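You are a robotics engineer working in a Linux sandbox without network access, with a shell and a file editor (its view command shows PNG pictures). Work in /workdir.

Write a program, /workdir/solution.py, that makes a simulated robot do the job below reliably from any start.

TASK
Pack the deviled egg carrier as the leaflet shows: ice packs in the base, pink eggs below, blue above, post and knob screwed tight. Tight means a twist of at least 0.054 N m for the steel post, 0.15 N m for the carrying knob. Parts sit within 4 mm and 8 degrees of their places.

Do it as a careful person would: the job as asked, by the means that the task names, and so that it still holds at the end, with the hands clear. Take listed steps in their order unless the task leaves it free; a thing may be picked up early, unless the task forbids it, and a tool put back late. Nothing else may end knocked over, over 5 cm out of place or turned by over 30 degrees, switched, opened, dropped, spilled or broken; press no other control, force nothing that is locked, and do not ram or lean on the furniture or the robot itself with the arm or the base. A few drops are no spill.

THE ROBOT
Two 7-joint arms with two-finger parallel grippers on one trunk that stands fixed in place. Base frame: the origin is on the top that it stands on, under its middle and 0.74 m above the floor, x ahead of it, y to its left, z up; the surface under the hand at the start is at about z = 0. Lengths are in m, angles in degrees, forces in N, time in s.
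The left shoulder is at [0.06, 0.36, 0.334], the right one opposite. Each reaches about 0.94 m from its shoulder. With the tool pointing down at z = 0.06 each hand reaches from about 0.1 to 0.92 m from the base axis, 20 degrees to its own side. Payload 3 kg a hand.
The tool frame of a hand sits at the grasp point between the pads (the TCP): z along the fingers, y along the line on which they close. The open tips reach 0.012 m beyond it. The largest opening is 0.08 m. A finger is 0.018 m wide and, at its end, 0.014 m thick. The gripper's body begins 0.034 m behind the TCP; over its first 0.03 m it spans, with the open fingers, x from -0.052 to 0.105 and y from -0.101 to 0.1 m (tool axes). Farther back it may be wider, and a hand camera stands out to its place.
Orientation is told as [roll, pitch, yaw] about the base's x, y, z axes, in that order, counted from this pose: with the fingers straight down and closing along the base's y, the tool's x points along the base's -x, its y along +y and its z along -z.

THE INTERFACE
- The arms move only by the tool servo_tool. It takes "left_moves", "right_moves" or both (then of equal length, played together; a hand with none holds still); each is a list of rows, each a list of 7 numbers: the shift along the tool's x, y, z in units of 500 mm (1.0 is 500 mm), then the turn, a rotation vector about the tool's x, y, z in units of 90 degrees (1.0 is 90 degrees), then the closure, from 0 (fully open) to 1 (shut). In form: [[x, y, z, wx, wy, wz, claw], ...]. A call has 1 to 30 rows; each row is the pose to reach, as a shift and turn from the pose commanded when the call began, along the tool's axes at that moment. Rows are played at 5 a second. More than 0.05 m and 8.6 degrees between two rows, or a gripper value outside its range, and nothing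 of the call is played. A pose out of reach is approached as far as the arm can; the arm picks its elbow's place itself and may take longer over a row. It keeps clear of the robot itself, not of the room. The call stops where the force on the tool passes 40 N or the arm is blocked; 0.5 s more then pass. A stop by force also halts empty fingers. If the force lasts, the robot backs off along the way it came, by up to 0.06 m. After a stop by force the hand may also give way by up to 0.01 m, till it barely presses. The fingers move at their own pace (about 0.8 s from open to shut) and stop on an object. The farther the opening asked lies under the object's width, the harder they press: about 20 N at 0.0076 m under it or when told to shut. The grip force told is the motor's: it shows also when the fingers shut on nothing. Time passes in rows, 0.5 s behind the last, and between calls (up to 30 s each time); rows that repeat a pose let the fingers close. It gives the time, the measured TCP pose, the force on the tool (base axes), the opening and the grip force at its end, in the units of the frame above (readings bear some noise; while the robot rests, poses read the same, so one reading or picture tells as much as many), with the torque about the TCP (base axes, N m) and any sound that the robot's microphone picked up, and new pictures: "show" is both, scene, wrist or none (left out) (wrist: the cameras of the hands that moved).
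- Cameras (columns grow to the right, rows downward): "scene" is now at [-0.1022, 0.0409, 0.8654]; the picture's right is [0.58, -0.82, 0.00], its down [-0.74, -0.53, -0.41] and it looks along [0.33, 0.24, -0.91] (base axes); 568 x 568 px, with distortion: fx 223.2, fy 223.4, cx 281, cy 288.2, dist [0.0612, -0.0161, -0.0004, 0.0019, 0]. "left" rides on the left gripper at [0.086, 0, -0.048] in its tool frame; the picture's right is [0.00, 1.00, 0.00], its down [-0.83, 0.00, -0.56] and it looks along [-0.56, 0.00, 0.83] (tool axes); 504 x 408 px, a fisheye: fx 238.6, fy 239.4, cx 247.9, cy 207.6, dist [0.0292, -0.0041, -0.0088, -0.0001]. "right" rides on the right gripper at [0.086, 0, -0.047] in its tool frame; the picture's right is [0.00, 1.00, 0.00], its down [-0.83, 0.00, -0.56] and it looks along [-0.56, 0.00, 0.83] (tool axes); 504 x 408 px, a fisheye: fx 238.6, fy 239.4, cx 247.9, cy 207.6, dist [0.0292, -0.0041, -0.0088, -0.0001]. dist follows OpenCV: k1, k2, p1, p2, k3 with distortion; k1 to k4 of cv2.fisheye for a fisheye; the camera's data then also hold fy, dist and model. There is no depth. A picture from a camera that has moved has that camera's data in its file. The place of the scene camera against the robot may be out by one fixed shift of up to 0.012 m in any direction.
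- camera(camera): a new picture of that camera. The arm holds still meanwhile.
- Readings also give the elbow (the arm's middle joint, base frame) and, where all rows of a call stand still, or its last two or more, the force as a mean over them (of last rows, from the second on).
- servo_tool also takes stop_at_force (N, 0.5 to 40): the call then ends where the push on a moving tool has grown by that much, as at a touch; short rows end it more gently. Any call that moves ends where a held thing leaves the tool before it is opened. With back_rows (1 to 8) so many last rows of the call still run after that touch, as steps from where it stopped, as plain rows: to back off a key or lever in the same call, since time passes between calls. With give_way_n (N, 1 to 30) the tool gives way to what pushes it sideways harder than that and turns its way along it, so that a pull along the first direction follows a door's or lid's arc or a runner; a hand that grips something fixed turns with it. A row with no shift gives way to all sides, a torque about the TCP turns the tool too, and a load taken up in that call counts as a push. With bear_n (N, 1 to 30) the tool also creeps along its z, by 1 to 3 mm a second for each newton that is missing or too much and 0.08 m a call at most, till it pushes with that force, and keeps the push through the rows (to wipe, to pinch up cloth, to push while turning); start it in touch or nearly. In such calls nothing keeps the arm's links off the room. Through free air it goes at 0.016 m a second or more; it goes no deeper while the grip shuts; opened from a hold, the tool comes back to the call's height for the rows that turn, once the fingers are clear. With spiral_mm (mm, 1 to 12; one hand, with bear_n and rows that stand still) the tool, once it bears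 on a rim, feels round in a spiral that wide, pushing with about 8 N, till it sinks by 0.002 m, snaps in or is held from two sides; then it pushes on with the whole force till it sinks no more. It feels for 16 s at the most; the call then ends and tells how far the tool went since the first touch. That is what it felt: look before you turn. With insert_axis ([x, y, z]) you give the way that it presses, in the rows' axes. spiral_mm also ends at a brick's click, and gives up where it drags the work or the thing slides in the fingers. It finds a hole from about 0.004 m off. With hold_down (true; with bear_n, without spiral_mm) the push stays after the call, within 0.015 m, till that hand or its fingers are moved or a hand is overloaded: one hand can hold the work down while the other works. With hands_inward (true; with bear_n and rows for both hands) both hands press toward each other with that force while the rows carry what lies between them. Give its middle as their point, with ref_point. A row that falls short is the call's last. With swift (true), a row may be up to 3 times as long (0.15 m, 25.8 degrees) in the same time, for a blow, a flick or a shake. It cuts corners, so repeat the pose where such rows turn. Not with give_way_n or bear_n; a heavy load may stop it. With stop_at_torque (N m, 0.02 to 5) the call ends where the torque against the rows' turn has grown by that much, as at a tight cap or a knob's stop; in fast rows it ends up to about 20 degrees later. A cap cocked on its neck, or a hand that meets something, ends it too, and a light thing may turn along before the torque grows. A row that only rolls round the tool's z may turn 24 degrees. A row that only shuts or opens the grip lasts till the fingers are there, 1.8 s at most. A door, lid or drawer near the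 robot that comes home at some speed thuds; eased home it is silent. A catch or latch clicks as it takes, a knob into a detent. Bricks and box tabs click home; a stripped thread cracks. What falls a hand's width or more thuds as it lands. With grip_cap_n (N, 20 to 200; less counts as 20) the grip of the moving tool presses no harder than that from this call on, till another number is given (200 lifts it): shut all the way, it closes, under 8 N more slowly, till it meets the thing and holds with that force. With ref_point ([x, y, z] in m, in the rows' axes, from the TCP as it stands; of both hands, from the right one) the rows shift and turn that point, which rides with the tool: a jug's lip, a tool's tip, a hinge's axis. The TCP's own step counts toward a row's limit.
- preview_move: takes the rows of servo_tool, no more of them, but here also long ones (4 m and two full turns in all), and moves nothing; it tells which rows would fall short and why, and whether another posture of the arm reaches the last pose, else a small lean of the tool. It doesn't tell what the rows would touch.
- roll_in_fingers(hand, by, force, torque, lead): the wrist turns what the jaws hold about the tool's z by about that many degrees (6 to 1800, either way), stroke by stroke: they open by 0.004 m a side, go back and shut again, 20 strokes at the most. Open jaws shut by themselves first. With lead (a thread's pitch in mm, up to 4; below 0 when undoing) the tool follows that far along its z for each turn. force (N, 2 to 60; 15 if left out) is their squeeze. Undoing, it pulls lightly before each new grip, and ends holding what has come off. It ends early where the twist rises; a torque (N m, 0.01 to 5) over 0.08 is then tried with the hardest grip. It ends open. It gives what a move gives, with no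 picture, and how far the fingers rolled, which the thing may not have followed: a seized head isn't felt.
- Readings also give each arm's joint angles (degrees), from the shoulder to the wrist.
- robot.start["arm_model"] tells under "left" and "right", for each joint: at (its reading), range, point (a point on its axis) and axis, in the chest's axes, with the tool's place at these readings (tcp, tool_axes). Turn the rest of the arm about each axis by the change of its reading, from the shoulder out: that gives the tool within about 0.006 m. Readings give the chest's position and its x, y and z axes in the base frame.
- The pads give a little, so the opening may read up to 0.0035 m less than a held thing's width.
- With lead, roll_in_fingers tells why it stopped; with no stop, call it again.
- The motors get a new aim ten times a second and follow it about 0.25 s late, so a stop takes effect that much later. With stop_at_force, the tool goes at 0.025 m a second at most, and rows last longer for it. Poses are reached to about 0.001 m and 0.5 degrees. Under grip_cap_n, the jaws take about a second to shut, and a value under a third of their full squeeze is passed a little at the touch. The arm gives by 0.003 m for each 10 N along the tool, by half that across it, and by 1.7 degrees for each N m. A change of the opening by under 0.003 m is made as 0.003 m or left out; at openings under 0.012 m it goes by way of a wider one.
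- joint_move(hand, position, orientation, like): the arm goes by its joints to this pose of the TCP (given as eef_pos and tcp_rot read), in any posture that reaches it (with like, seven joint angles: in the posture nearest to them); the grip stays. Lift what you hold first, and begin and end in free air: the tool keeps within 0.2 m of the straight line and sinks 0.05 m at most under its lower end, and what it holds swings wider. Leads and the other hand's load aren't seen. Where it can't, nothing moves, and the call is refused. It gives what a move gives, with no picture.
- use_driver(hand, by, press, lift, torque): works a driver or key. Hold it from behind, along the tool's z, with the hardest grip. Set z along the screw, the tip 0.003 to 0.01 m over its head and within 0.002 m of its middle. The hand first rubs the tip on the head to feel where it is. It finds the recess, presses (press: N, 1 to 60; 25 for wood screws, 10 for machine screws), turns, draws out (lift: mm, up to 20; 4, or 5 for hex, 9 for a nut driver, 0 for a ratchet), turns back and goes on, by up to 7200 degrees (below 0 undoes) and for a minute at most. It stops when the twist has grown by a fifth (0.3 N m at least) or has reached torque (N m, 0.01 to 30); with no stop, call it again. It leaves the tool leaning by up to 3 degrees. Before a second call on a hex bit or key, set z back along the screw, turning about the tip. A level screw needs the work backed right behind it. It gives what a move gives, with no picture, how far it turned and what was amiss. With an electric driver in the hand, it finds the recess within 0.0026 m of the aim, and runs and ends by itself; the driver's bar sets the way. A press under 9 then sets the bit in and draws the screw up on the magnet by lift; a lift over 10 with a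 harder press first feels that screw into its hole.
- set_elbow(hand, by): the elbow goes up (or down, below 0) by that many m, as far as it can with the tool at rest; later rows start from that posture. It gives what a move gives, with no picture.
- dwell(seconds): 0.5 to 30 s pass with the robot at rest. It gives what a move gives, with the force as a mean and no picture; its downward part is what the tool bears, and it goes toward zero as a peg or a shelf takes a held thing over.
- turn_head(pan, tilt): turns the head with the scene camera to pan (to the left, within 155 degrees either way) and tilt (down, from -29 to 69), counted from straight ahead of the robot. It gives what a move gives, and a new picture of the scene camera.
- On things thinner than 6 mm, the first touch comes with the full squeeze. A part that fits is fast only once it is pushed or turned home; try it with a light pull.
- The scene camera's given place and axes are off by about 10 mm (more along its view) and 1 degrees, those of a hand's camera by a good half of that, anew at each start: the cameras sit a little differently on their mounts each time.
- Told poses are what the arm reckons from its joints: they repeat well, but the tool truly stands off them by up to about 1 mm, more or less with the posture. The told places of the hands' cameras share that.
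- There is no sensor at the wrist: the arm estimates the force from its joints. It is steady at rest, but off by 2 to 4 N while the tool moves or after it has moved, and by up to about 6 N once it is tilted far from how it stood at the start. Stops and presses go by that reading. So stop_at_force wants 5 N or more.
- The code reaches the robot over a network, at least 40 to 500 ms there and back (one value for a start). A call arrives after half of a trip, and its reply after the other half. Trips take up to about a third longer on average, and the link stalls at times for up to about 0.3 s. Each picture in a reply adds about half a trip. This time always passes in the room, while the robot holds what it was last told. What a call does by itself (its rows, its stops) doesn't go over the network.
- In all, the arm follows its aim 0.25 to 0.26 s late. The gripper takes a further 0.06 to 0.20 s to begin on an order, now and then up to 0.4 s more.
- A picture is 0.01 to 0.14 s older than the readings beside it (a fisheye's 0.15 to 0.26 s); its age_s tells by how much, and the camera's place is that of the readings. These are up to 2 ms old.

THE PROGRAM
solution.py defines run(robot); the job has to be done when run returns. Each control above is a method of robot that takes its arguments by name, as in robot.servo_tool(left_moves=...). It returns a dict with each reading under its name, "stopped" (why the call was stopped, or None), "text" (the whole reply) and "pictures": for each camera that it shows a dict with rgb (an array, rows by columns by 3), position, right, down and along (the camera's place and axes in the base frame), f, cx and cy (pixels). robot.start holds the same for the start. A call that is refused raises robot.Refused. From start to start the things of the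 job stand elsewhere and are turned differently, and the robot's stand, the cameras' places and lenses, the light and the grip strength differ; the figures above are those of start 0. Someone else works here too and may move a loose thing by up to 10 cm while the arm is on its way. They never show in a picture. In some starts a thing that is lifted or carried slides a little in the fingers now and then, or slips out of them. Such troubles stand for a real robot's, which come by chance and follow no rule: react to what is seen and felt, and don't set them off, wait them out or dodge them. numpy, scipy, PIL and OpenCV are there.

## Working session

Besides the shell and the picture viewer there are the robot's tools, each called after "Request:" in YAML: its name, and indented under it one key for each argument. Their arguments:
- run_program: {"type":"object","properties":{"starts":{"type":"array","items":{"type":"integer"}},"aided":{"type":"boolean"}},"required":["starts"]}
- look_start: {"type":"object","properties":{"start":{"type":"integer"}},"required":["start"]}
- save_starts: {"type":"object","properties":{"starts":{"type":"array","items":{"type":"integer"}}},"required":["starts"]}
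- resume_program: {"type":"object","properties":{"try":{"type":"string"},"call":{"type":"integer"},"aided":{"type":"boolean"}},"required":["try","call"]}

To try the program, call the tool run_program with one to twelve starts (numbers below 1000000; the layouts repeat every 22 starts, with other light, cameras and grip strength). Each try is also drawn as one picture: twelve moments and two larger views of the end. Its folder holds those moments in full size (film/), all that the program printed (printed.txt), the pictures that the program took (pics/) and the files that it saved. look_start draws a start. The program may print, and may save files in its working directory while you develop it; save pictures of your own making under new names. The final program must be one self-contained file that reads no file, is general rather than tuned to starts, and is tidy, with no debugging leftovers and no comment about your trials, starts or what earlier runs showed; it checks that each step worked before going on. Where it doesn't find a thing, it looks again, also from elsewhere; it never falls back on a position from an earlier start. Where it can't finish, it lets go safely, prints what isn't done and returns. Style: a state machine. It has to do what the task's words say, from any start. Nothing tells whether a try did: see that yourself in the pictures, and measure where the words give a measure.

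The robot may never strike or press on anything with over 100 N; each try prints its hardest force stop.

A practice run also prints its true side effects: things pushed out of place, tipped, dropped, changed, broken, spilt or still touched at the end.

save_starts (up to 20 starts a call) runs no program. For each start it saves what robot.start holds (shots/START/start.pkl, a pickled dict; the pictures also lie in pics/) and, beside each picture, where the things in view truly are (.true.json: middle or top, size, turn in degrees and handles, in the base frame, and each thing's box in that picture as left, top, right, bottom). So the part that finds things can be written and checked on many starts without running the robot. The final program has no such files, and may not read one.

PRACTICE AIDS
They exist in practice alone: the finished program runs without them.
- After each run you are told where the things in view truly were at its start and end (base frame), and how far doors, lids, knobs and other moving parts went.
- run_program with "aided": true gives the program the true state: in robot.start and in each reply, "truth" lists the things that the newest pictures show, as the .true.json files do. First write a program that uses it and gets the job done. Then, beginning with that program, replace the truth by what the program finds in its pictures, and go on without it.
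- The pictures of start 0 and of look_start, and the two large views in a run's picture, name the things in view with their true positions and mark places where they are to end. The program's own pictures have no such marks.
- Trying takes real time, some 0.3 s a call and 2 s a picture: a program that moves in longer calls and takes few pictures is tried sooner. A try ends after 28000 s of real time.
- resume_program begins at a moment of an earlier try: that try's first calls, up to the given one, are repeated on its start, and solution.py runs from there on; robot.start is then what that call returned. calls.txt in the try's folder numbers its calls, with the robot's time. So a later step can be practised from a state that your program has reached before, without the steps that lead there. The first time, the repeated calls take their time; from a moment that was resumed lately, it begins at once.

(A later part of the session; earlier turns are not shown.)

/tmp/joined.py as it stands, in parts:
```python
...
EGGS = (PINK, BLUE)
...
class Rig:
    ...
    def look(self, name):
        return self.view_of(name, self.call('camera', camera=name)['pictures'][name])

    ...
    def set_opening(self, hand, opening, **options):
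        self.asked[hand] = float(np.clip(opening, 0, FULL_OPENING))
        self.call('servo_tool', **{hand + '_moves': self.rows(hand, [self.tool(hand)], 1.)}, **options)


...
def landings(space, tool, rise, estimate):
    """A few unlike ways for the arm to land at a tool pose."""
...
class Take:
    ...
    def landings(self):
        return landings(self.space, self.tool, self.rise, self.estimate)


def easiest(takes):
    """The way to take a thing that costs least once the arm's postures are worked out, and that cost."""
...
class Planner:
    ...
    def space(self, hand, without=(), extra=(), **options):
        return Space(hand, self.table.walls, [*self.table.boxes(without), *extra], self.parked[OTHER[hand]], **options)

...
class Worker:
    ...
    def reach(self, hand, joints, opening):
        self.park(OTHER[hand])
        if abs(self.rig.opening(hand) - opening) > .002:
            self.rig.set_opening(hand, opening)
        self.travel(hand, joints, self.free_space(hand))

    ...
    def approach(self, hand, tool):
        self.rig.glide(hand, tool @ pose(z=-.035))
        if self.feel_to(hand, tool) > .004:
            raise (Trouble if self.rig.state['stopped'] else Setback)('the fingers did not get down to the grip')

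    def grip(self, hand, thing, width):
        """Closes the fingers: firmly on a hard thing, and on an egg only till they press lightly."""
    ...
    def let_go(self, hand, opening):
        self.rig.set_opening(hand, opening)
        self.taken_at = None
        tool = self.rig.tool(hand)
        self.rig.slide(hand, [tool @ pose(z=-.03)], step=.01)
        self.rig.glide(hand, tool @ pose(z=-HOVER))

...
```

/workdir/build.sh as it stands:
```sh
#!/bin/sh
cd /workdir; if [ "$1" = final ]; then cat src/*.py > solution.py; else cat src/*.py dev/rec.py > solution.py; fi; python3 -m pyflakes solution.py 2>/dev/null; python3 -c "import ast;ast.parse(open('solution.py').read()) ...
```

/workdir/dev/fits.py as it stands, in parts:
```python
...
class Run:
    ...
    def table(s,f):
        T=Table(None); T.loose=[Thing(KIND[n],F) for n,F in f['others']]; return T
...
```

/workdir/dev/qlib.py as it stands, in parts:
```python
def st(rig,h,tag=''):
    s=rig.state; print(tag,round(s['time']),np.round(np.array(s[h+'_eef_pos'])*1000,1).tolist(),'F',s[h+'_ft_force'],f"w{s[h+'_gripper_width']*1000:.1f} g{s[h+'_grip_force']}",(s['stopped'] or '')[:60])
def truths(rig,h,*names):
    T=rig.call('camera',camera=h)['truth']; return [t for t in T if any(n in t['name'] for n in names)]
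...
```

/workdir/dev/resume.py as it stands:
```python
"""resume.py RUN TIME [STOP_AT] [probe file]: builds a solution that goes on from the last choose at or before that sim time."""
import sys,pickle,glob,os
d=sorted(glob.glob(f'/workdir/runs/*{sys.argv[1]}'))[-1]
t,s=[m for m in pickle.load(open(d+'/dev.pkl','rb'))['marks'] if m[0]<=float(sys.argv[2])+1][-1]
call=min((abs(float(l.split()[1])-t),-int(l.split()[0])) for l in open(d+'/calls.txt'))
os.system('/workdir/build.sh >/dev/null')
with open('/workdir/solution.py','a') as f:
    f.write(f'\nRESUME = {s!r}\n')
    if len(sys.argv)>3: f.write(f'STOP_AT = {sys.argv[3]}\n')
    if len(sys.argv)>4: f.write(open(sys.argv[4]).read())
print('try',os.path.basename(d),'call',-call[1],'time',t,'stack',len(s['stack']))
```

```bash
cd /workdir && ls -la . dev | head -120; ls runs/044_start8; ls runs | head -80 | tr '\n' ' '
```

```text
.:
total 168
drwxr-xr-x 10 agent agent   4096 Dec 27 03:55 .
drwxr-xr-x 22 root  root    4096 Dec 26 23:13 ..
-rwxr-xr-x  1 agent agent    251 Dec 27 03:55 build.sh
drwxr-xr-x  2 agent agent   4096 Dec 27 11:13 dev
drwxr-xr-x  2 agent agent   4096 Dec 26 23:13 pics
drwxr-xr-x 85 agent agent   4096 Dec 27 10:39 runs
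drwxr-xr-x 24 agent agent   4096 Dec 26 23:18 shots
-rw-r--r--  1 agent agent    674 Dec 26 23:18 show_truth.py
-rw-r--r--  1 agent agent 116598 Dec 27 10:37 solution.py
drwxr-xr-x  2 agent agent   4096 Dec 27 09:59 src
drwxr-xr-x  3 agent agent   4096 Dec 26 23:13 start0
-rw-r--r--  1 agent agent    780 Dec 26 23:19 up.py
drwxr-xr-x  2 agent agent   4096 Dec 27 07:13 v
drwxr-xr-x  2 agent agent   4096 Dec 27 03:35 worlds

dev:
total 2808
drwxr-xr-x  2 agent agent    4096 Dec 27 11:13 .
drwxr-xr-x 10 agent agent    4096 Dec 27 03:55 ..
-rw-r--r--  1 agent agent    1852 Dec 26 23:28 ba0.py
-rw-r--r--  1 agent agent    3171 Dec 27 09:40 bench.py
-rw-r--r--  1 agent agent    1308 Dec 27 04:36 calls.py
-rw-r--r--  1 agent agent    2836 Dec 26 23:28 cam.py
-rw-r--r--  1 agent agent    2185 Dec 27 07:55 data.py
-rw-r--r--  1 agent agent    1034 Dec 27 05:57 eggs.py
-rw-r--r--  1 agent agent     856 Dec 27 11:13 events.py
-rw-r--r--  1 agent agent    2513 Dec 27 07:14 fits.py
-rw-r--r--  1 agent agent     276 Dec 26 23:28 fix0.pkl
-rw-r--r--  1 agent agent    2938 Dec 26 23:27 kin.py
-rw-r--r--  1 agent agent    2170 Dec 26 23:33 kin_part.py
-rw-r--r--  1 agent agent     813 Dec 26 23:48 lay.py
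-rw-r--r--  1 agent agent     550 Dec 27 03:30 mkworld.py
-rw-r--r--  1 agent agent    1035 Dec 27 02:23 mock.py
-rw-r--r--  1 agent agent    2666 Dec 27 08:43 mock2.py
-rw-r--r--  1 agent agent     795 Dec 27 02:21 mod.py
-rw-r--r--  1 agent agent    1087 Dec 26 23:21 p1.py
-rw-r--r--  1 agent agent     248 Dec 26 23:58 p10.py
-rw-r--r--  1 agent agent    2108 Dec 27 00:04 p11.py
-rw-r--r--  1 agent agent    1368 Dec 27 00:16 p12.py
-rw-r--r--  1 agent agent     575 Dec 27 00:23 p13.py
-rw-r--r--  1 agent agent     958 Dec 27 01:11 p14.py
-rw-r--r--  1 agent agent     850 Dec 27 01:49 p15.py
-rw-r--r--  1 agent agent     829 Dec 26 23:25 p2.py
-rw-r--r--  1 agent agent    1059 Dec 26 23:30 p3.py
-rw-r--r--  1 agent agent    1151 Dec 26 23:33 p4.py
-rw-r--r--  1 agent agent    1379 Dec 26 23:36 p5.py
-rw-r--r--  1 agent agent     715 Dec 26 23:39 p6.py
-rw-r--r--  1 agent agent    2788 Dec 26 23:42 p7.py
-rw-r--r--  1 agent agent    1357 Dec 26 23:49 p8.py
-rw-r--r--  1 agent agent    1055 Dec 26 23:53 p9.py
-rw-r--r--  1 agent agent    1209 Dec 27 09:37 packs.py
-rw-r--r--  1 agent agent     555 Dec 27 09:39 pics.py
-rw-r--r--  1 agent agent    5338 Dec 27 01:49 plib.py
-rw-r--r--  1 agent agent     722 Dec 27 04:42 q1.py
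-rw-r--r--  1 agent agent     978 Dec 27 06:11 q2.py
-rw-r--r--  1 agent agent    1098 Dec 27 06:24 q3.py
-rw-r--r--  1 agent agent    1298 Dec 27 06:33 q4.py
-rw-r--r--  1 agent agent    1662 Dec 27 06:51 q5.py
-rw-r--r--  1 agent agent     578 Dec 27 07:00 q6.py
-rw-r--r--  1 agent agent    1625 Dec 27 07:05 q7.py
-rw-r--r--  1 agent agent    1109 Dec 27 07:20 q8.py
-rw-r--r--  1 agent agent   14106 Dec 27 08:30 q9.py
-rw-r--r--  1 agent agent     815 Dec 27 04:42 qlib.py
-rw-r--r--  1 agent agent    5170 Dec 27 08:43 rec.py
-rw-r--r--  1 agent agent    1296 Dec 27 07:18 replay.py
-rw-r--r--  1 agent agent     720 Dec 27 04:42 resume.py
-rw-r--r--  1 agent agent     699 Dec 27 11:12 rolls.py
-rw-r--r--  1 agent agent    3433 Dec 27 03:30 s1.py
-rw-r--r--  1 agent agent    1712 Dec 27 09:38 stats.py
-rw-r--r--  1 agent agent     619 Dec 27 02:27 t_cal.py
-rw-r--r--  1 agent agent     819 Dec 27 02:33 t_cand.py
-rw-r--r--  1 agent agent    1375 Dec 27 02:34 t_close.py
-rw-r--r--  1 agent agent    1033 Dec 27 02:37 t_err.py
-rw-r--r--  1 agent agent    1922 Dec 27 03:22 t_find.py
-rw-r--r--  1 agent agent    1381 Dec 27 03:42 t_job.py
-rw-r--r--  1 agent agent    1559 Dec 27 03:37 t_plan.py
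-rw-r--r--  1 agent agent    3509 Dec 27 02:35 t_shape.py
-rw-r--r--  1 agent agent     523 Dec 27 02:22 t_wall.py
-rw-r--r--  1 agent agent     831 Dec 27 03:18 t_wood.py
-rw-r--r--  1 agent agent    1031 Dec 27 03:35 t_world.py
-rw-r--r--  1 agent agent 2582063 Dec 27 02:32 tints.pkl
-rw-r--r--  1 agent agent    2757 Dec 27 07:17 truecal.py
-rw-r--r--  1 agent agent    1787 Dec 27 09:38 worst.py
-rw-r--r--  1 agent agent     910 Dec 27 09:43 yaws.py
calls.txt
dev.pkl
film
film.png
log.pkl
notes.txt
pics
printed.txt
solution.py
003_start1 004_start0 005_start0 006_start0 007_start18 008_start0 009_start0 010_start0 011_start18 012_start7 013_start7 014_start7 015_start7 016_start7 017_start7 018_start7 019_start7 020_start7 021_start7 022_start7 023_start7 024_start0 024_start17 024_start7 025_start1 025_start12 025_start13 025_start15 025_start19 025_start2 025_start3 025_start5 025_start8 025_start9 026_start10 026_start11 026_start14 026_start16 026_start18 026_start20 026_start21 026_start4 026_start6 027_start0 027_start7 028_start7 029_start0 030_start7 031_start0 031_start18 031_start2 031_start7 032_start2 033_start2 034_start2 035_start2 036_start18 037_start18 038_start2 039_start18 040_start0 041_start2 042_start0 042_start1 042_start13 042_start17 042_start18 042_start2 042_start20 042_start3 042_start7 042_start8 043_start7 044_start0 044_start1 044_start13 044_start17 044_start18 044_start2 044_start20 
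```

```bash
cd /workdir && grep -r -i -l -E "dent|squash|crush|bruis" runs/*/*.txt 2>/dev/null | head; grep -r -i -h -E "dent|squash|crush|bruis" runs/*/*.txt 2>/dev/null | cut -c1-200 | head; for d in runs/00* runs/01*; do echo "== $d $(wc -l < $d/calls.txt) $(head -c 300 $d/printed.txt | tr '\n' '|' | cut -c1-160)"; done
```

```text
== runs/003_start1  
== runs/004_start0 3 dict_keys(['stopped', 'text', 'time', 'left_eef_pos', 'left_tcp_rot', 'left_ft_force', 'left_moment', 'left_gripper_width', 'left_grip_force', 'left_joint angle
== runs/005_start0 43 short left [0.2862 0.43   0.1114] [0.0209 0.0002 0.0435]|short left [0.301  0.4152 0.1114] [0.0066 0.0126 0.0341]|short right [0.238  0.0582 0.2014] [ 0.0188 -0
== runs/006_start0 11 [0.301, 0.43, 0.02] 0|    0.75 {'stopped': None, 'text': 'left hand would fall short: row 1, 2 (row 1: joint 2, 4 at its end (1 is at the shoulder); short by 0.
== runs/007_start18 30 at 20.4 [0.4089, 0.1051, 0.0236] [-0.1, 0.1, -86.0] F [0.1, 1.1, 0.2] M [-0.24, 0.08, 0.07] w 0.0499 0.0 | None | []|grip 21.7 [0.4088, 0.1052, 0.0236] [0.0, 0.
== runs/008_start0 17 jm [  4.3 -33.7   4.6 148.4   2.8  65.3   7. ] -> [4.2, -34.0, 4.8, 148.6, 2.8, 65.0, 7.0] err [-0.0002 -0.0002 -0.0001] dt 2.7 real 2.5 None []|jm [-41.  -33.5
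== runs/009_start0 35 jm [ 86.7 -49.5 -63.2 162.6  22.8  18.3 -87. ] -> [86.8, -49.9, -63.7, 162.7, 21.8, 18.1, -86.3] err [-0.0003 -0.0004 -0.0002] dt 4.2 real 4.7 None []|jm [ 1.96
== runs/010_start0 60 grip 0.04 5.1 [0.3821, 0.6094, 0.0301] [-0.1, -0.2, -30.9] F [-1.2, 0.2, 0.9] M [-0.04, -0.04, 0.13] w 0.0403 0.8 | None | []|up 6.6 [0.3816, 0.6089, 0.0698] [-
== runs/011_start18 64 jm [-16.4 -43.7  -0.3 158.   -0.2  65.8 -16.5] -> [-15.8, -43.8, -0.8, 158.1, -0.7, 65.8, -15.9] err [-0.    -0.001 -0.001] dt 1.9 real 1.3 None []|jm [ 56.6   
== runs/012_start7 29 jm [-48.  -28.2  -0.  133.9  -0.   74.3   0. ] -> [-48.0, -28.1, 0.0, 133.8, -0.1, 74.5, -0.3] err [-0. -0. -0.] dt 3.3 real 3.6 None []|jm [ 49.1 -16.9  -0.2 1
== runs/013_start7 39    T carrier base [0.295, 0.152, 0.017] [0.15, 0.134, 0.034] -89.0 0 [0.0, 0.034]|   T egg tray [0.294, 0.153, 0.049] -89.0 0 [0.028, 0.07]|   T egg tray [0.434
== runs/014_start7 46 roll 157.0 [0.2967, 0.1518, 0.119] [0.1, 0.8, 128.1] F [-1.4, -0.1, 1.2] M [-0.03, -0.32, -0.06] w 0.0193 0.1 | the twist at the wrist rose to the torque asked 
== runs/015_start7 103 [{'name': 'steel post', 'centre': [0.296, 0.153, 0.082], 'size': [0.012, 0.012, 0.123], 'yaw': -75.0, 'tilt': 0, 'foot_top_z': [0.02, 0.143]}]|tray 213.8 [0.433
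== runs/016_start7 107 jm [ -6.7 -31.1   0.3 154.2   0.2  57.   -6.5] -> [-6.2, -31.3, -0.1, 154.3, -0.1, 56.7, -6.5] err [ 0. -0.  0.] dt 3.0 real 4.2 None ['hardest press of base, t
== runs/017_start7 138 jm [ -6.7 -31.1   0.3 154.2   0.2  57.   -6.5] -> [-6.1, -31.0, -0.2, 154.1, -0.1, 57.0, -6.5] err [ 0. -0. -0.] dt 3.1 real 3.5 None ['hardest press of base, t
== runs/018_start7 147 roll 485.5 [0.2964, 0.1521, 0.1623] [-1.5, -0.7, 59.4] F [-0.2, -1.2, -2.9] M [0.2, -0.11, 0.14] w 0.0567 0.1 ['fingers rolled: 360.0', 'strokes: 4']|   T carry
== runs/019_start7 180 grip 575.8 [0.2969, 0.1508, 0.1581] [0.1, 0.2, 154.2] F [-1.6, -2.4, -1.8] M [0.27, -0.2, 0.17] w 0.0367 32.0 []|turn 577.2 [0.2969, 0.1508, 0.1581] [0.1, 0.2, bash: runs/003_start1/calls.txt: No such file or directory
head: cannot open 'runs/003_start1/printed.txt' for reading: No such file or directory
```

```bash
cd /workdir && cat dev/p7.py | head -60; cut -c1-170 runs/010_start0/printed.txt | head -60; cat dev/eggs.py
```

```text
def run(robot):
    g=Rig(robot); h='right'
    jm(g,'left',plan('left',[.36,.45,.33],down(0)))
    jm(g,h,plan(h,[.38,.1,.25],down(90)))
    B=np.array([.297,.145]); by=90
    for k,(c,y,s,a) in enumerate([((.407,.127),94,-1,0),((.476,.16),83,1,-20)]):
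        p=off(c,y,-.026,0); R=down(y)@Rx(-a)
        z=.022 if a==0 else .024
        P=np.array([*p,z]); P[:2]+=R[:2,2]*-(z-.012)
        g.go(h,P-R[:,2]*.07,R,claw=W(.046))
        g.go(h,P,R,step=.015); st(g,h,'at')
        g.grip(h,1); st(g,h,'grip')
        g.go(h,P-R[:,2]*.05,R,step=.02)
        g.go(h,[.4,.13,.09],down(90)); st(g,h,'lift')
        r=g.snap(h,f'ice{k}a'); trn(r,[.4,.15]); c,y=find(r,'ice',[.4,.15]); B,by=find(r,'base'); by%=180
        t,T=g.pose(h); O=Rot.from_euler('z',y%180,degrees=True).as_matrix()
        gp=O.T@(t-c); gR=O.T@T
        O=Rot.from_euler('z',by,degrees=True).as_matrix()@Rx(-15*s)
        C=np.array([*off(B,by,0,-s*.0358),.0099])+O[:,2]*.01
        P=C+O@gp; R=O@gR
        g.go(h,P+[0,0,.05],R); g.go(h,P+[0,0,.012],R,step=.01);st(g,h,'over')
        g.go(h,P+[0,0,-.002],R,step=.002,stop_at_force=5);st(g,h,f'down {P}')
        r=g.snap(h,f'ice{k}b'); trn(r,C); tr(r,'base')
        g.grip(h,W(.034)); st(g,h,'open')
        g.go(h,P-R[:,2]*.08,R,step=.01);st(g,h,'up')
        r=g.snap(h,f'ice{k}c'); trn(r,C); tr(r,'base')
    B,by=find(r,'base'); by%=180
    p=[.287,-.019]; R=down(89)
    g.go(h,[*p,.1],R,claw=W(.05)); g.go(h,[*p,.038],R,step=.02); g.grip(h,1); st(g,h,'tray')
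    g.go(h,[*p,.1],R); r=g.snap(h,'tray_a'); trn(r,p)
    R=down(by); g.go(h,[*B[:2],.1],R); g.go(h,[*B[:2],.078],R,step=.01)
    g.go(h,[*B[:2],.06],R,step=.002,stop_at_force=5); st(g,h,'down')
    g.grip(h,W(.05)); g.go(h,[*B[:2],.16],R); r=g.snap(h,'tray_b'); tr(r,'tray'); tr(r,'base')
    p=[.322,.285]; R=down(73)
    g.go(h,[*p,.1],R,claw=W(.054)); g.go(h,[*p,.03],R,step=.02); g.grip(h,W(.032)); st(g,h,'egg')
    g.go(h,[*p,.1],R); r=g.snap(h,'egg_a'); trn(r,p); st(g,h,'egg')
    q=off(B,by,.039,.036); R=down(by)
    g.go(h,[*q,.1],R); g.go(h,[*q,.055],R,step=.01); st(g,h,'egg down'); trn(g.snap(h,'egg_b'),q)
    g.grip(h,W(.048)); g.go(h,[*q,.14],R); trn(g.snap(h,'egg_c'),q)
    jm(g,h,plan(h,[.45,-.45,.35],down(0)))
    h='left'
    p=[.195,-.267]; R=down(-80)
    jm(g,h,plan(h,[.36,.1,.3],R))
    g.go(h,[*p,.2],R,claw=W(.04)); g.snap(h,'post_a'); g.go(h,[*p,.105],R,step=.02); g.grip(h,1); st(g,h,'post')
    g.go(h,[*p,.2],R,step=.01); st(g,h,'post up'); tr(g.snap(h,'post_b'),'post')
    g.go(h,[.32,.0,.2],down(-60))
    R=down(-45)
    jm(g,h,plan(h,[*B[:2],.2],R)); r=g.snap(h,'post_c'); tr(r,'post'); tr(r,'base')
    g.go(h,[*B[:2],.18],R,step=.01)
    g.go(h,[*B[:2],.10],R,step=.004,stop_at_force=5); st(g,h,'post down'); r=g.snap(h,'post_d'); tr(r,'post'); tr(r,'base')
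grip 0.04 5.1 [0.3821, 0.6094, 0.0301] [-0.1, -0.2, -30.9] F [-1.2, 0.2, 0.9] M [-0.04, -0.04, 0.13] w 0.0403 0.8 | None | []
up 6.6 [0.3816, 0.6089, 0.0698] [-0.1, -0.2, -30.9] F [-0.8, 1.8, -2.7] M [-0.28, 0.01, -0.01] w 0.0403 0.3 | None | []
wait 10.3 [0.3817, 0.6089, 0.0696] [-0.1, -0.2, -30.9] F [-0.9, 1.9, -2.9] M [-0.32, 0.03, 0.02] w 0.0403 0.7 | None | []
   T pink deviled egg [0.383, 0.609, 0.065] [0.054, 0.041, 0.031] 149.0 0 [0.049, 0.08]
   T pink deviled egg [0.383, 0.609, 0.026] [0.054, 0.041, 0.031] 148.0 0 [0.01, 0.041]
jm [ -57.8   15.2   -0.5  141.6    0.3   23.2 -100.5] -> [-57.2, 15.1, -1.0, 141.5, 0.8, 23.7, -101.1] err [-0. -0.  0.] dt 2.2 real 2.1 None []
grip 0.0385 19.3 [0.3115, 0.7666, 0.02] [0.3, 0.3, -41.7] F [0.3, 0.6, 1.0] M [-0.06, 0.14, 0.25] w 0.0388 0.8 | None | []
STOP stopped in row 1 (left hand): the held thing left the tool; the commanded pose is now the measured one
short left [0.311, 0.766, 0.07] [ 0.    0.   -0.04]
up 20.0 [0.3111, 0.766, 0.0296] [0.3, 0.3, -41.7] F [0.5, 0.0, -1.5] M [0.04, 0.02, -0.13] w 0.0386 0.8 | stopped in row 1 (left hand): the held thing left the tool; the 
wait 23.6 [0.311, 0.7659, 0.0294] [0.3, 0.3, -41.7] F [0.3, -0.2, -1.2] M [0.07, 0.01, -0.11] w 0.0386 0.5 | None | []
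   T pink deviled egg [0.311, 0.766, 0.025] [0.054, 0.041, 0.031] -42.0 0 [0.009, 0.041]
   T pink deviled egg [0.312, 0.766, 0.016] [0.054, 0.041, 0.031] -43.0 0 [0.0, 0.031]
jm [-51.8   3.4   1.5 161.   -0.3  15.6  46. ] -> [-46.5, 3.4, -3.6, 161.0, 0.7, 15.5, 45.1] err [-0.     0.001  0.   ] dt 4.6 real 4.0 None []
grip 0.037 34.5 [0.2982, 0.6451, 0.0294] [0.1, 0.1, 96.2] F [-0.2, -0.8, 1.9] M [0.27, 0.03, 0.26] w 0.0374 1.4 | None | []
up 35.9 [0.2973, 0.6456, 0.0702] [0.1, 0.1, 96.2] F [-0.5, 1.7, -2.4] M [-0.25, 0.0, 0.04] w 0.0372 1.0 | None | []
wait 39.6 [0.2973, 0.6456, 0.0701] [0.1, 0.1, 96.2] F [-0.6, 1.9, -2.2] M [-0.25, -0.01, 0.05] w 0.0372 1.1 | None | []
   T pink deviled egg [0.297, 0.646, 0.066] [0.054, 0.041, 0.031] 96.0 0 [0.051, 0.082]
   T pink deviled egg [0.298, 0.647, 0.026] [0.054, 0.041, 0.031] 96.0 0 [0.01, 0.041]
jm [-25.6   6.6  -0.3 155.9   0.1  17.5 -33. ] -> [-27.3, 6.6, 1.3, 156.0, -1.2, 17.4, -31.9] err [-0. -0. -0.] dt 2.9 real 2.3 None []
grip 0.0355 49.6 [0.4207, 0.5367, 0.022] [0.4, -0.1, -7.0] F [-1.0, 3.3, 5.5] M [0.09, -0.02, 0.07] w 0.037 3.9 | None | []
up 51.3 [0.4191, 0.5341, 0.0675] [-0.4, 0.0, -7.0] F [-0.6, -0.4, -2.3] M [0.02, -0.03, 0.04] w 0.0363 1.8 | None | []
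wait 55.0 [0.4192, 0.534, 0.0683] [-0.4, 0.0, -7.0] F [-1.2, -0.2, -2.0] M [-0.02, -0.19, -0.07] w 0.0363 1.3 | None | []
   T blue deviled egg [0.42, 0.535, 0.064] [0.054, 0.041, 0.031] 171.0 7 [0.046, 0.083]
STOP stopped in row 5 (left hand): the force on the tool passed its limit at 40 N (the readings are from after the stop); the commanded pose is now the measured one
   T blue deviled egg [0.421, 0.535, 0.016] [0.054, 0.041, 0.031] 171.0 0 [0.0, 0.031]
jm [-71.5  -2.6   1.2 169.9   0.3  12.7 -66.5] -> [-68.0, -2.7, -2.6, 170.0, -0.5, 12.6, -66.0] err [-0.001 -0.     0.   ] dt 2.3 real 2.0 None ['stops so far: 1, the har
grip 0.034 64.6 [0.1684, 0.6618, 0.0197] [0.1, 0.1, 4.0] F [0.7, 0.7, 0.7] M [-0.07, -0.02, 0.2] w 0.0355 2.7 | None | ['stops so far: 1, the hardest at 40 N']
up 66.2 [0.1676, 0.6622, 0.0698] [-0.3, -0.3, 3.9] F [2.8, -0.5, -1.6] M [-0.03, 0.28, -0.04] w 0.0355 2.9 | None | ['stops so far: 1, the hardest at 40 N']
wait 69.9 [0.1676, 0.6622, 0.0697] [-0.3, -0.2, 3.9] F [2.5, -0.5, -1.5] M [-0.04, 0.26, -0.03] w 0.0355 2.1 | None | ['stops so far: 1, the hardest at 40 N']
   T blue deviled egg [0.167, 0.663, 0.066] [0.054, 0.041, 0.031] -176.0 0 [0.05, 0.081]
   T blue deviled egg [0.168, 0.662, 0.016] [0.054, 0.041, 0.031] -176.0 0 [0.0, 0.031]
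jm [ 14.5 -12.9 -72.9 172.  -46.8  17.1  72.5] -> [12.2, -11.6, -69.8, 172.4, -43.9, 15.8, 70.5] err [-0.  0. -0.] dt 4.3 real 3.3 None ['stops so far: 1, the hardest at 
short left [0.27, 0.562, 0.03] [0.    0.    0.039]
grip 0.031 81.2 [0.27, 0.5622, 0.0692] [0.2, 0.2, 84.9] F [0.0, 0.1, 0.2] M [0.02, -0.09, 0.24] w 0.0306 0.1 | None | ['stops so far: 1, the hardest at 40 N']
up 82.2 [0.2705, 0.5616, 0.0695] [-0.2, -0.1, 84.9] F [-0.8, 0.9, 0.2] M [-0.07, -0.1, 0.28] w 0.0306 0.1 | None | ['stops so far: 1, the hardest at 40 N']
wait 85.8 [0.2705, 0.5616, 0.0695] [-0.2, -0.1, 84.9] F [-0.8, 1.2, 0.2] M [-0.1, -0.1, 0.3] w 0.0306 0.0 | None | ['stops so far: 1, the hardest at 40 N']
   T blue deviled egg [0.27, 0.561, 0.026] [0.054, 0.041, 0.031] 85.0 0 [0.01, 0.041]
short left [0.27, 0.562, 0.031] [ 0.001 -0.     0.039]
   T blue deviled egg [0.27, 0.561, 0.026] [0.054, 0.041, 0.031] 85.0 0 [0.01, 0.041]
import sys; sys.path.insert(0,'/workdir/dev')
from calls import *
for name in sys.argv[1:]:
    log=getlog(name); notes=pickle.load(open(rundir(name)+'/dev.pkl','rb'))['notes']
    for (i,n),(j,_) in zip(notes,notes[1:]):
        if 'PLAN' in n and ' egg' in n:
            h=n.split()[3]; out=[]; last=None; on=False; t=0
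            for c in range(i+1,j+1):
                m,k,r=log[c]
                if isinstance(r,str) or m=='camera': continue
                w,g=r[h+'_gripper_width']*1000,r[h+'_grip_force']; ask=(1-k[h+'_moves'][-1][6])*80 if h+'_moves' in k else last
                if last and ask and ask<last-1 and r[h+'_eef_pos'][2]<.05: on=True
                if on and ask>last+1: break
                if on: out.append((f'>{ask:.1f}({r["time"]-t:.1f}s):' if abs(ask-last)>.2 else '')+f"{w:.1f}/{g}"+('!' if 'left the tool' in (r['stopped'] or '') else ''))
                last=ask; t=r['time']
            print(name[4:],i,h[0],'l'+n.split('lean ')[1].split()[0],' '.join(out[:6]),'SLIP' if 'slip' in _ else '')
```

```bash
cd /workdir && for f in dev/q2.py dev/q3.py dev/q4.py dev/q5.py dev/q6.py dev/qlib.py; do echo "### $f"; cat $f; done
```

```text
### dev/q2.py
def probe(packer):
    rig=packer.rig; h=min(HANDS,key=lambda h:rig.tool(h)[2,3]); C=lambda w:1-w/80
    row=lambda w,z=0:[0,0,z,0,0,0,C(w)]
    def call(rows,**k):
        t=rig.state['time']; r=rig.call('servo_tool',**{h+'_moves':rows},**k); return f"{rig.opening(h)*1000:.1f}/{rig.grip_force(h)}{'!' if r['stopped'] else ''}({rig.state['time']-t:.1f})"
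    def dwell():
        rig.call('dwell',seconds=.5); return f"{rig.opening(h)*1000:.1f}/{rig.grip_force(h)}"
    r=rig.call('preview_move',**{h+'_moves':[row(54)]}); print(list(r),r['text'][:200])
    for w in (37.5,37,36.5,36,35.5):
        out=[]
        for n in range(8):
            call([row(54)]); out.append(call([row(w)])+' '+dwell()+' '+dwell())
        print(w,' | '.join(out))
    for k in range(3):
        out=[]
        for w0 in (80,70,60,50,42)*2:
            call([row(w0,-.004)]); out.append(f'{w0}:'+call([row(34.5,.004)]+[row(34.5,.004)]*k)+' '+dwell()+' '+dwell())
        print(k,' | '.join(out))
### dev/q3.py
def probe(packer):
    rig=packer.rig; h=min(HANDS,key=lambda h:rig.tool(h)[2,3]); C=lambda w:1-w/80
    row=lambda w,z=0:[0,0,z,0,0,0,C(w)]
    def call(rows,**k):
        t=rig.state['time']; r=rig.call('servo_tool',**{h+'_moves':rows},**k); return f"{rig.opening(h)*1000:.1f}/{rig.grip_force(h)}{'!' if r['stopped'] else ''}({rig.state['time']-t:.1f})"
    def dwell():
        rig.call('dwell',seconds=.5); return f"{rig.opening(h)*1000:.1f}/{rig.grip_force(h)}"
    out=[]
    for d in (.5,1,1.4,1.6,2,2.8,-.5,-1,-1.4,-1.6,-2,-2.8):
        call([row(56)]); a=call([row(48)]); out.append(f'{d}: {a[:4]} '+call([row(48+d)])[:4])
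    print('free',' | '.join(out))
    out=[]
    for d in (1,1.4,2,2.8):
        for _ in range(2):
            call([row(56,-.004)]); out.append(f'{d}: '+call([row(48,.002),row(48+d,.004)]))
    print('free incall',' | '.join(out))
    for w,d in ((37,1.4),(37,2.5),(38,0),(38.5,0)):
        out=[]
        for n in range(10):
            call([row(44,-.004)]); out.append(call([row(w,.002),row(w+d,.004)])+' '+call([row(w+d)]))
        print(w,d,' | '.join(out))
### dev/q4.py
def probe(packer):
    rig=packer.rig; h=min(HANDS,key=lambda h:rig.tool(h)[2,3]); C=lambda w:1-w/80
    row=lambda w,z=0:[0,0,z/500,0,0,0,C(w)]
    def call(rows,**k):
        t=rig.state['time']; r=rig.call('servo_tool',**{h+'_moves':rows},**k); return f"{rig.opening(h)*1000:.1f}/{rig.grip_force(h)}{'!' if r['stopped'] else ''}"
    def egg():
        T=min(truths(rig,h,'pink'),key=lambda t:np.linalg.norm(np.array(t['centre'])-rig.tool(h)[:3,3]))
        return f"{(np.linalg.inv(rig.tool(h))@np.r_[T['centre'],1]*1000)[:3].round(0).tolist()} t{T['tilt']} y{T['yaw']}"
    home=rig.tool(h); print(home[:3,3],egg())
    def back(w):
        rig.slide(h,[home],step=.008,opening=w/1000); call([row(54)])
    for w in (40.5,40,39.5,39):
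        a=call([row(w)]); b=call([row(w,-10),row(w,-20)]); print('light',w,a,b,egg()); back(w)
    for w in (37.3,36.5,36,35):
        for n in range(3):
            call([row(40.5)]); call([row(40.5,-8),row(40.5,-16)]); a=call([row(w)]); b=call([row(w,z) for z in (4,8,12,16)]); e=egg(); c=call([row(w,-10),row(w,-20)])
            print('wedge',w,a,b,e,c,egg()); back(w)
    r=rig.call('roll_in_fingers',hand=h,by=-20,force=3,lead=-1.); print(r['stopped'],rig.opening(h),rig.grip_force(h),r['text'][-300:],egg())
    print(call([row(54)]),call([row(36)]))
### dev/q5.py
def probe(packer):
    rig=packer.rig; h=min(HANDS,key=lambda h:rig.tool(h)[2,3]); C=lambda w:1-w/80
    row=lambda w,z=0:[0,0,z/500,0,0,0,C(w)]
    def call(rows,**k):
        t=rig.state['time']; r=rig.call('servo_tool',**{h+'_moves':rows},**k); return f"{rig.opening(h)*1000:.1f}/{rig.grip_force(h)}{'!' if r['stopped'] else ''}"
    def T(): return min(truths(rig,h,'pink'),key=lambda t:np.linalg.norm(np.array(t['centre'])-rig.tool(h)[:3,3]))
    def egg():
        t=T(); return (np.linalg.inv(rig.tool(h))@np.r_[t['centre'],1]*1000)[:3].round(1).tolist()+[t['tilt']]
    home=rig.tool(h); q=rig.joints(h); print(home[:3,3],egg())
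    out=[]
    for n in range(40):
        out.append(call([row(39.3)])); call([row(52)])
    print(' '.join(out))
    for w in (39.3,39.3,39.8,39.8,40.3):
        a=call([row(w)]); ww=rig.opening(h)*1000; b=call([row(ww,-10),row(ww,-20)]); out=[a,b,str(egg())]
        for d in ((0,0,.06),(.0,-.08,.06),(0,0,.06),(.1,0,.06),(0,0,.02),None):
            rig.swing(h,nearest_posture(h,shifted(home,d),q)) if d else rig.call('dwell',seconds=15)
            e=egg(); out.append(f"{rig.state['time']:.0f}s {e[2]}")
            if e[2]>14: break
        print('carry',w,' | '.join(out),e)
        if e[2]<=14: rig.slide(h,[home],step=.008,opening=rig.opening(h))
        call([row(60)]); rig.glide(h,shifted(home,(0,0,.04))); t=T()
        home=pose(*t['centre'][:2],t['centre'][2]+.0045,yaw_of(home)+wrapped(t['yaw']-yaw_of(home),180))@DOWN@pose(yaw=180)
        home=min((home,home@pose(yaw=180)),key=lambda x:turn_between(x,rig.tool(h)))
        rig.glide(h,shifted(home,(0,0,.04))); rig.slide(h,[home],step=.008,opening=.054)
### dev/q6.py
def probe(packer):
    rig=packer.rig; h=min(HANDS,key=lambda h:rig.tool(h)[2,3]); C=lambda w:1-w/80
    row=lambda w,z=0:[0,0,z/500,0,0,0,C(w)]
    def call(rows,**k):
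        t=rig.state['time']; r=rig.call('servo_tool',**{h+'_moves':rows},**k); return f"{rig.opening(h)*1000:.1f}/{rig.grip_force(h)}{'!' if r['stopped'] else ''}({rig.state['time']-t:.1f})"
    for first in (41.2,40.2):
        out=[]
        for n in range(24):
            call([row(48)]); a=call([row(first)]); out.append(a[:4]+'>'+call([row(rig.opening(h)*1000-2.1)]))
        print(first,' '.join(out))
### dev/qlib.py


def st(rig,h,tag=''):
    s=rig.state; print(tag,round(s['time']),np.round(np.array(s[h+'_eef_pos'])*1000,1).tolist(),'F',s[h+'_ft_force'],f"w{s[h+'_gripper_width']*1000:.1f} g{s[h+'_grip_force']}",(s['stopped'] or '')[:60])
def truths(rig,h,*names):
    T=rig.call('camera',camera=h)['truth']; return [t for t in T if any(n in t['name'] for n in names)]
def tp(t): return pose(*t['centre'][:2],t['foot_top_z'][0],t['yaw'])
def rel(rig,h,name):
    T=truths(rig,h,'base',name); b=[t for t in T if 'base' in t['name']][0]; B=tp(b)
    L=[t for t in T if name in t['name'] and np.hypot(*(np.array(t['centre'])-b['centre'])[:2])<.08]
    print('  base',b['centre'][:2],b['yaw'],[(((np.linalg.inv(B)@np.r_[t['centre'],1])[:3]*1000).round(0).tolist(),wrapped(t['yaw']-b['yaw'],180),t['tilt']) for t in L]); return B,L
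```

```bash
cd /workdir && cat dev/qlib.py > dev/q10.py && cat >> dev/q10.py <<'EOF'
def probe(packer):
    rig=packer.rig; table=packer.table
    eggs=[t for t in table.loose if t.kind in EGGS]
    takes=[(easiest(packer.planner.takes(e)),e) for e in eggs]
    takes=sorted([(c,i,t,e) for i,((t,c),e) in enumerate(takes) if t and t.grip.width<.043])
    for (c,i,take,egg),w in zip(takes,(0,.026,.030,.032)):
        h=take.space.hand; L=take.landings[0]
        packer.reach(h,L.hover,.06)
        near=lambda:min(truths(rig,h,'egg'),key=lambda t:np.linalg.norm(np.array(t['centre'])-egg.frame[:3,3]))
        print('before',near())
        packer.approach(h,L.tool)
        rig.set_opening(h,w); st(rig,h,f'squeeze {w}')
        for _ in range(3): rig.call('dwell',seconds=1); st(rig,h)
        print([x for x in rig.state['text'].split('\n') if not x.startswith(('left','right','chest','head','time'))])
        rig.look(h)
        packer.let_go(h,.06)
        print('after',near())
        packer.approach(h,L.tool); rig.set_opening(h,.037); rig.call('dwell',seconds=1); st(rig,h,'again 37'); packer.let_go(h,.06)
EOF
head -5 runs/044_start8/notes.txt; python3 dev/resume.py 044_start8 85 99 dev/q10.py
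```

```text
  41    74 s  PLAN right ice pack at [ 0.393  0.108 -0.   ] lean 0 width 0.029 cost 0.5 
  60   116 s     off by [ 0.1 -1.1 -1. ] mm, turned -0.0, tilted 0.8 True
  60   116 s     off by [ 0.1 -1.1 -1. ] mm, turned -0.0, tilted 0.8 True
  60   116 s  ice pack is in place
  60   116 s  PLAN right ice pack at [ 0.486  0.101 -0.   ] lean 14 width 0.029 cost 3.0 to [0.444 0.176]
try 044_start8 call 41 time 74.3 stack 1
```

Request:
resume_program:
  try: "044_start8"
  call: 41
  aided: true

```text
start 8: the program ran to its end; ended at 197 s after 92 calls; force stops 0; side effects: dc pink3 broken; dc blue1 broken; picture: runs/045_start8/film.png
truly, at the start (base frame, m): carrier base middle [0.253, 0.146, 0.017], turned -85.0 degrees; ice pack middle [0.393, 0.109, 0.01], turned -112.0 degrees; ice pack middle [0.487, 0.101, 0.01], turned -84.0 degrees; egg tray middle [0.268, -0.029, 0.021], turned -95.0 degrees; pink deviled egg middle [0.336, 0.461, 0.016], turned 57.0 degrees; pink deviled egg middle [0.052, 0.224, 0.016], turned -32.0 degrees; pink deviled egg middle [0.385, 0.293, 0.026], turned -87.0 degrees; pink deviled egg middle [0.557, 0.409, 0.016], turned 106.0 degrees; egg tray middle [0.428, -0.077, 0.021], turned -92.0 degrees; blue deviled egg middle [0.475, 0.296, 0.026], turned -7.0 degrees; blue deviled egg middle [0.27, 0.279, 0.026], turned -48.0 degrees; blue deviled egg middle [0.447, 0.452, 0.016], turned -76.0 degrees; blue deviled egg middle [0.249, 0.422, 0.018], turned -36.0 degrees; clear cover middle [0.421, -0.282, 0.054], turned -75.0 degrees; steel post middle [0.237, -0.275, 0.066], turned -68.0 degrees; carrying knob middle [0.091, -0.091, 0.017], turned 3.0 degrees
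truly, at the end (base frame, m): carrier base middle [0.253, 0.146, 0.017], turned -85.0 degrees; ice pack middle [0.393, 0.109, 0.01], turned -112.0 degrees; ice pack middle [0.487, 0.101, 0.01], turned -84.0 degrees; egg tray middle [0.268, -0.029, 0.021], turned -95.0 degrees; pink deviled egg middle [0.336, 0.461, 0.016], turned 57.0 degrees; pink deviled egg middle [0.052, 0.224, 0.016], turned -32.0 degrees; pink deviled egg middle [0.385, 0.293, 0.026], turned -87.0 degrees; pink deviled egg middle [0.557, 0.409, 0.016], turned 106.0 degrees; egg tray middle [0.428, -0.077, 0.021], turned -92.0 degrees; blue deviled egg middle [0.475, 0.296, 0.026], turned -6.0 degrees; blue deviled egg middle [0.27, 0.279, 0.026], turned -48.0 degrees; blue deviled egg middle [0.448, 0.452, 0.016], turned -76.0 degrees; blue deviled egg middle [0.249, 0.422, 0.018], turned -36.0 degrees; clear cover middle [0.421, -0.282, 0.054], turned -75.0 degrees; steel post middle [0.237, -0.275, 0.066], turned -68.0 degrees; carrying knob middle [0.091, -0.091, 0.017], turned 3.0 degrees
-7.0, 'tilt': 0, 'foot_top_z': [0.01, 0.041]}
squeeze 0 91 [475.1, 296.0, 29.3] F [1.6, -2.3, 2.5] w13.8 g40.6 
 92 [475.0, 296.1, 29.3] F [1.5, -2.5, 2.8] w13.3 g41.2 
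 94 [475.0, 296.0, 29.3] F [1.6, -2.2, 2.6] w13.3 g40.9 
 95 [475.0, 296.0, 29.3] F [1.7, -2.2, 2.5] w13.3 g41.1 
[]
after {'name': 'blue deviled egg', 'centre': [0.475, 0.296, 0.026], 'size': [0.054, 0.041, 0.031], 'yaw': -6.0, 'tilt': 0, 'foot_top_z': [0.01, 0.041]}
again 37 105 [475.7, 296.7, 29.5] F [-0.5, -2.0, 0.8] w36.7 g0.1 
before {'name': 'pink deviled egg', 'centre': [0.385, 0.293, 0.026], 'size': [0.054, 0.041, 0.031], 'yaw': -87.0, 'tilt': 0, 'foot_top_z': [0.01, 0.041]}
squeeze 0.026 122 [384.6, 292.3, 29.6] F [-0.5, 0.0, 1.8] w21.8 g22.8 stopped in row 1 (right hand): the held thing left the tool;
 124 [384.6, 292.3, 29.5] F [-0.6, 0.0, 1.7] w26.0 g0.8 
 126 [384.6, 292.3, 29.5] F [-0.6, 0.0, 1.6] w26.0 g0.7 
 127 [384.6, 292.3, 29.5] F [-0.5, 0.1, 1.6] w26.0 g0.8 
[]
after {'name': 'pink deviled egg', 'centre': [0.385, 0.293, 0.026], 'size': [0.054, 0.041, 0.031], 'yaw': -87.0, 'tilt': 0, 'foot_top_z': [0.01, 0.041]}
again 37 136 [384.3, 292.1, 29.3] F [-1.1, 0.5, 1.2] w37.2 g0.1 
before {'name': 'blue deviled egg', 'centre': [0.447, 0.452, 0.016], 'size': [0.054, 0.041, 0.031], 'yaw': -76.0, 'tilt': 0, 'foot_top_z': [0.0, 0.031]}
squeeze 0.03 154 [446.6, 450.9, 20.7] F [-0.7, -0.1, 1.7] w31.5 g7.3 
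 155 [446.6, 450.9, 20.7] F [-0.6, -0.1, 1.8] w31.5 g7.3 
 157 [446.6, 450.9, 20.7] F [-0.7, -0.2, 1.7] w31.5 g7.0 
 158 [446.6, 450.9, 20.7] F [-0.7, -0.1, 1.7] w31.5 g7.5 
[]
after {'name': 'blue deviled egg', 'centre': [0.447, 0.452, 0.016], 'size': [0.054, 0.041, 0.031], 'yaw': -76.0, 'tilt': 0, 'foot_top_z': [0.0, 0.031]}
again 37 168 [447.5, 452.1, 20.3] F [-2.2, -0.1, 0.9] w36.4 g1.3 
before {'name': 'pink deviled egg', 'centre': [0.336, 0.461, 0.016], 'size': [0.054, 0.041, 0.031], 'yaw': 57.0, 'tilt': 0, 'foot_top_z': [0.0, 0.031]}
squeeze 0.032 180 [335.7, 461.2, 19.7] F [-0.9, -0.6, 2.9] w30.9 g8.8 stopped in row 1 (left hand): the held thing left the tool; 
 181 [335.8, 461.2, 19.7] F [-0.9, -0.7, 2.9] w30.7 g8.8 
 183 [335.8, 461.2, 19.7] F [-1.0, -0.7, 2.9] w30.7 g8.6 
 184 [335.8, 461.2, 19.7] F [-1.0, -0.7, 3.0] w30.7 g8.6 
[]
after {'name': 'pink deviled egg', 'centre': [0.336, 0.461, 0.016], 'size': [0.054, 0.041, 0.031], 'yaw': 57.0, 'tilt': 0, 'foot_top_z': [0.0, 0.031]}
again 37 194 [336.3, 461.3, 20.1] F [-0.1, -1.2, 0.8] w36.9 g1.3 
calls 93 real 156 cpu 5
```

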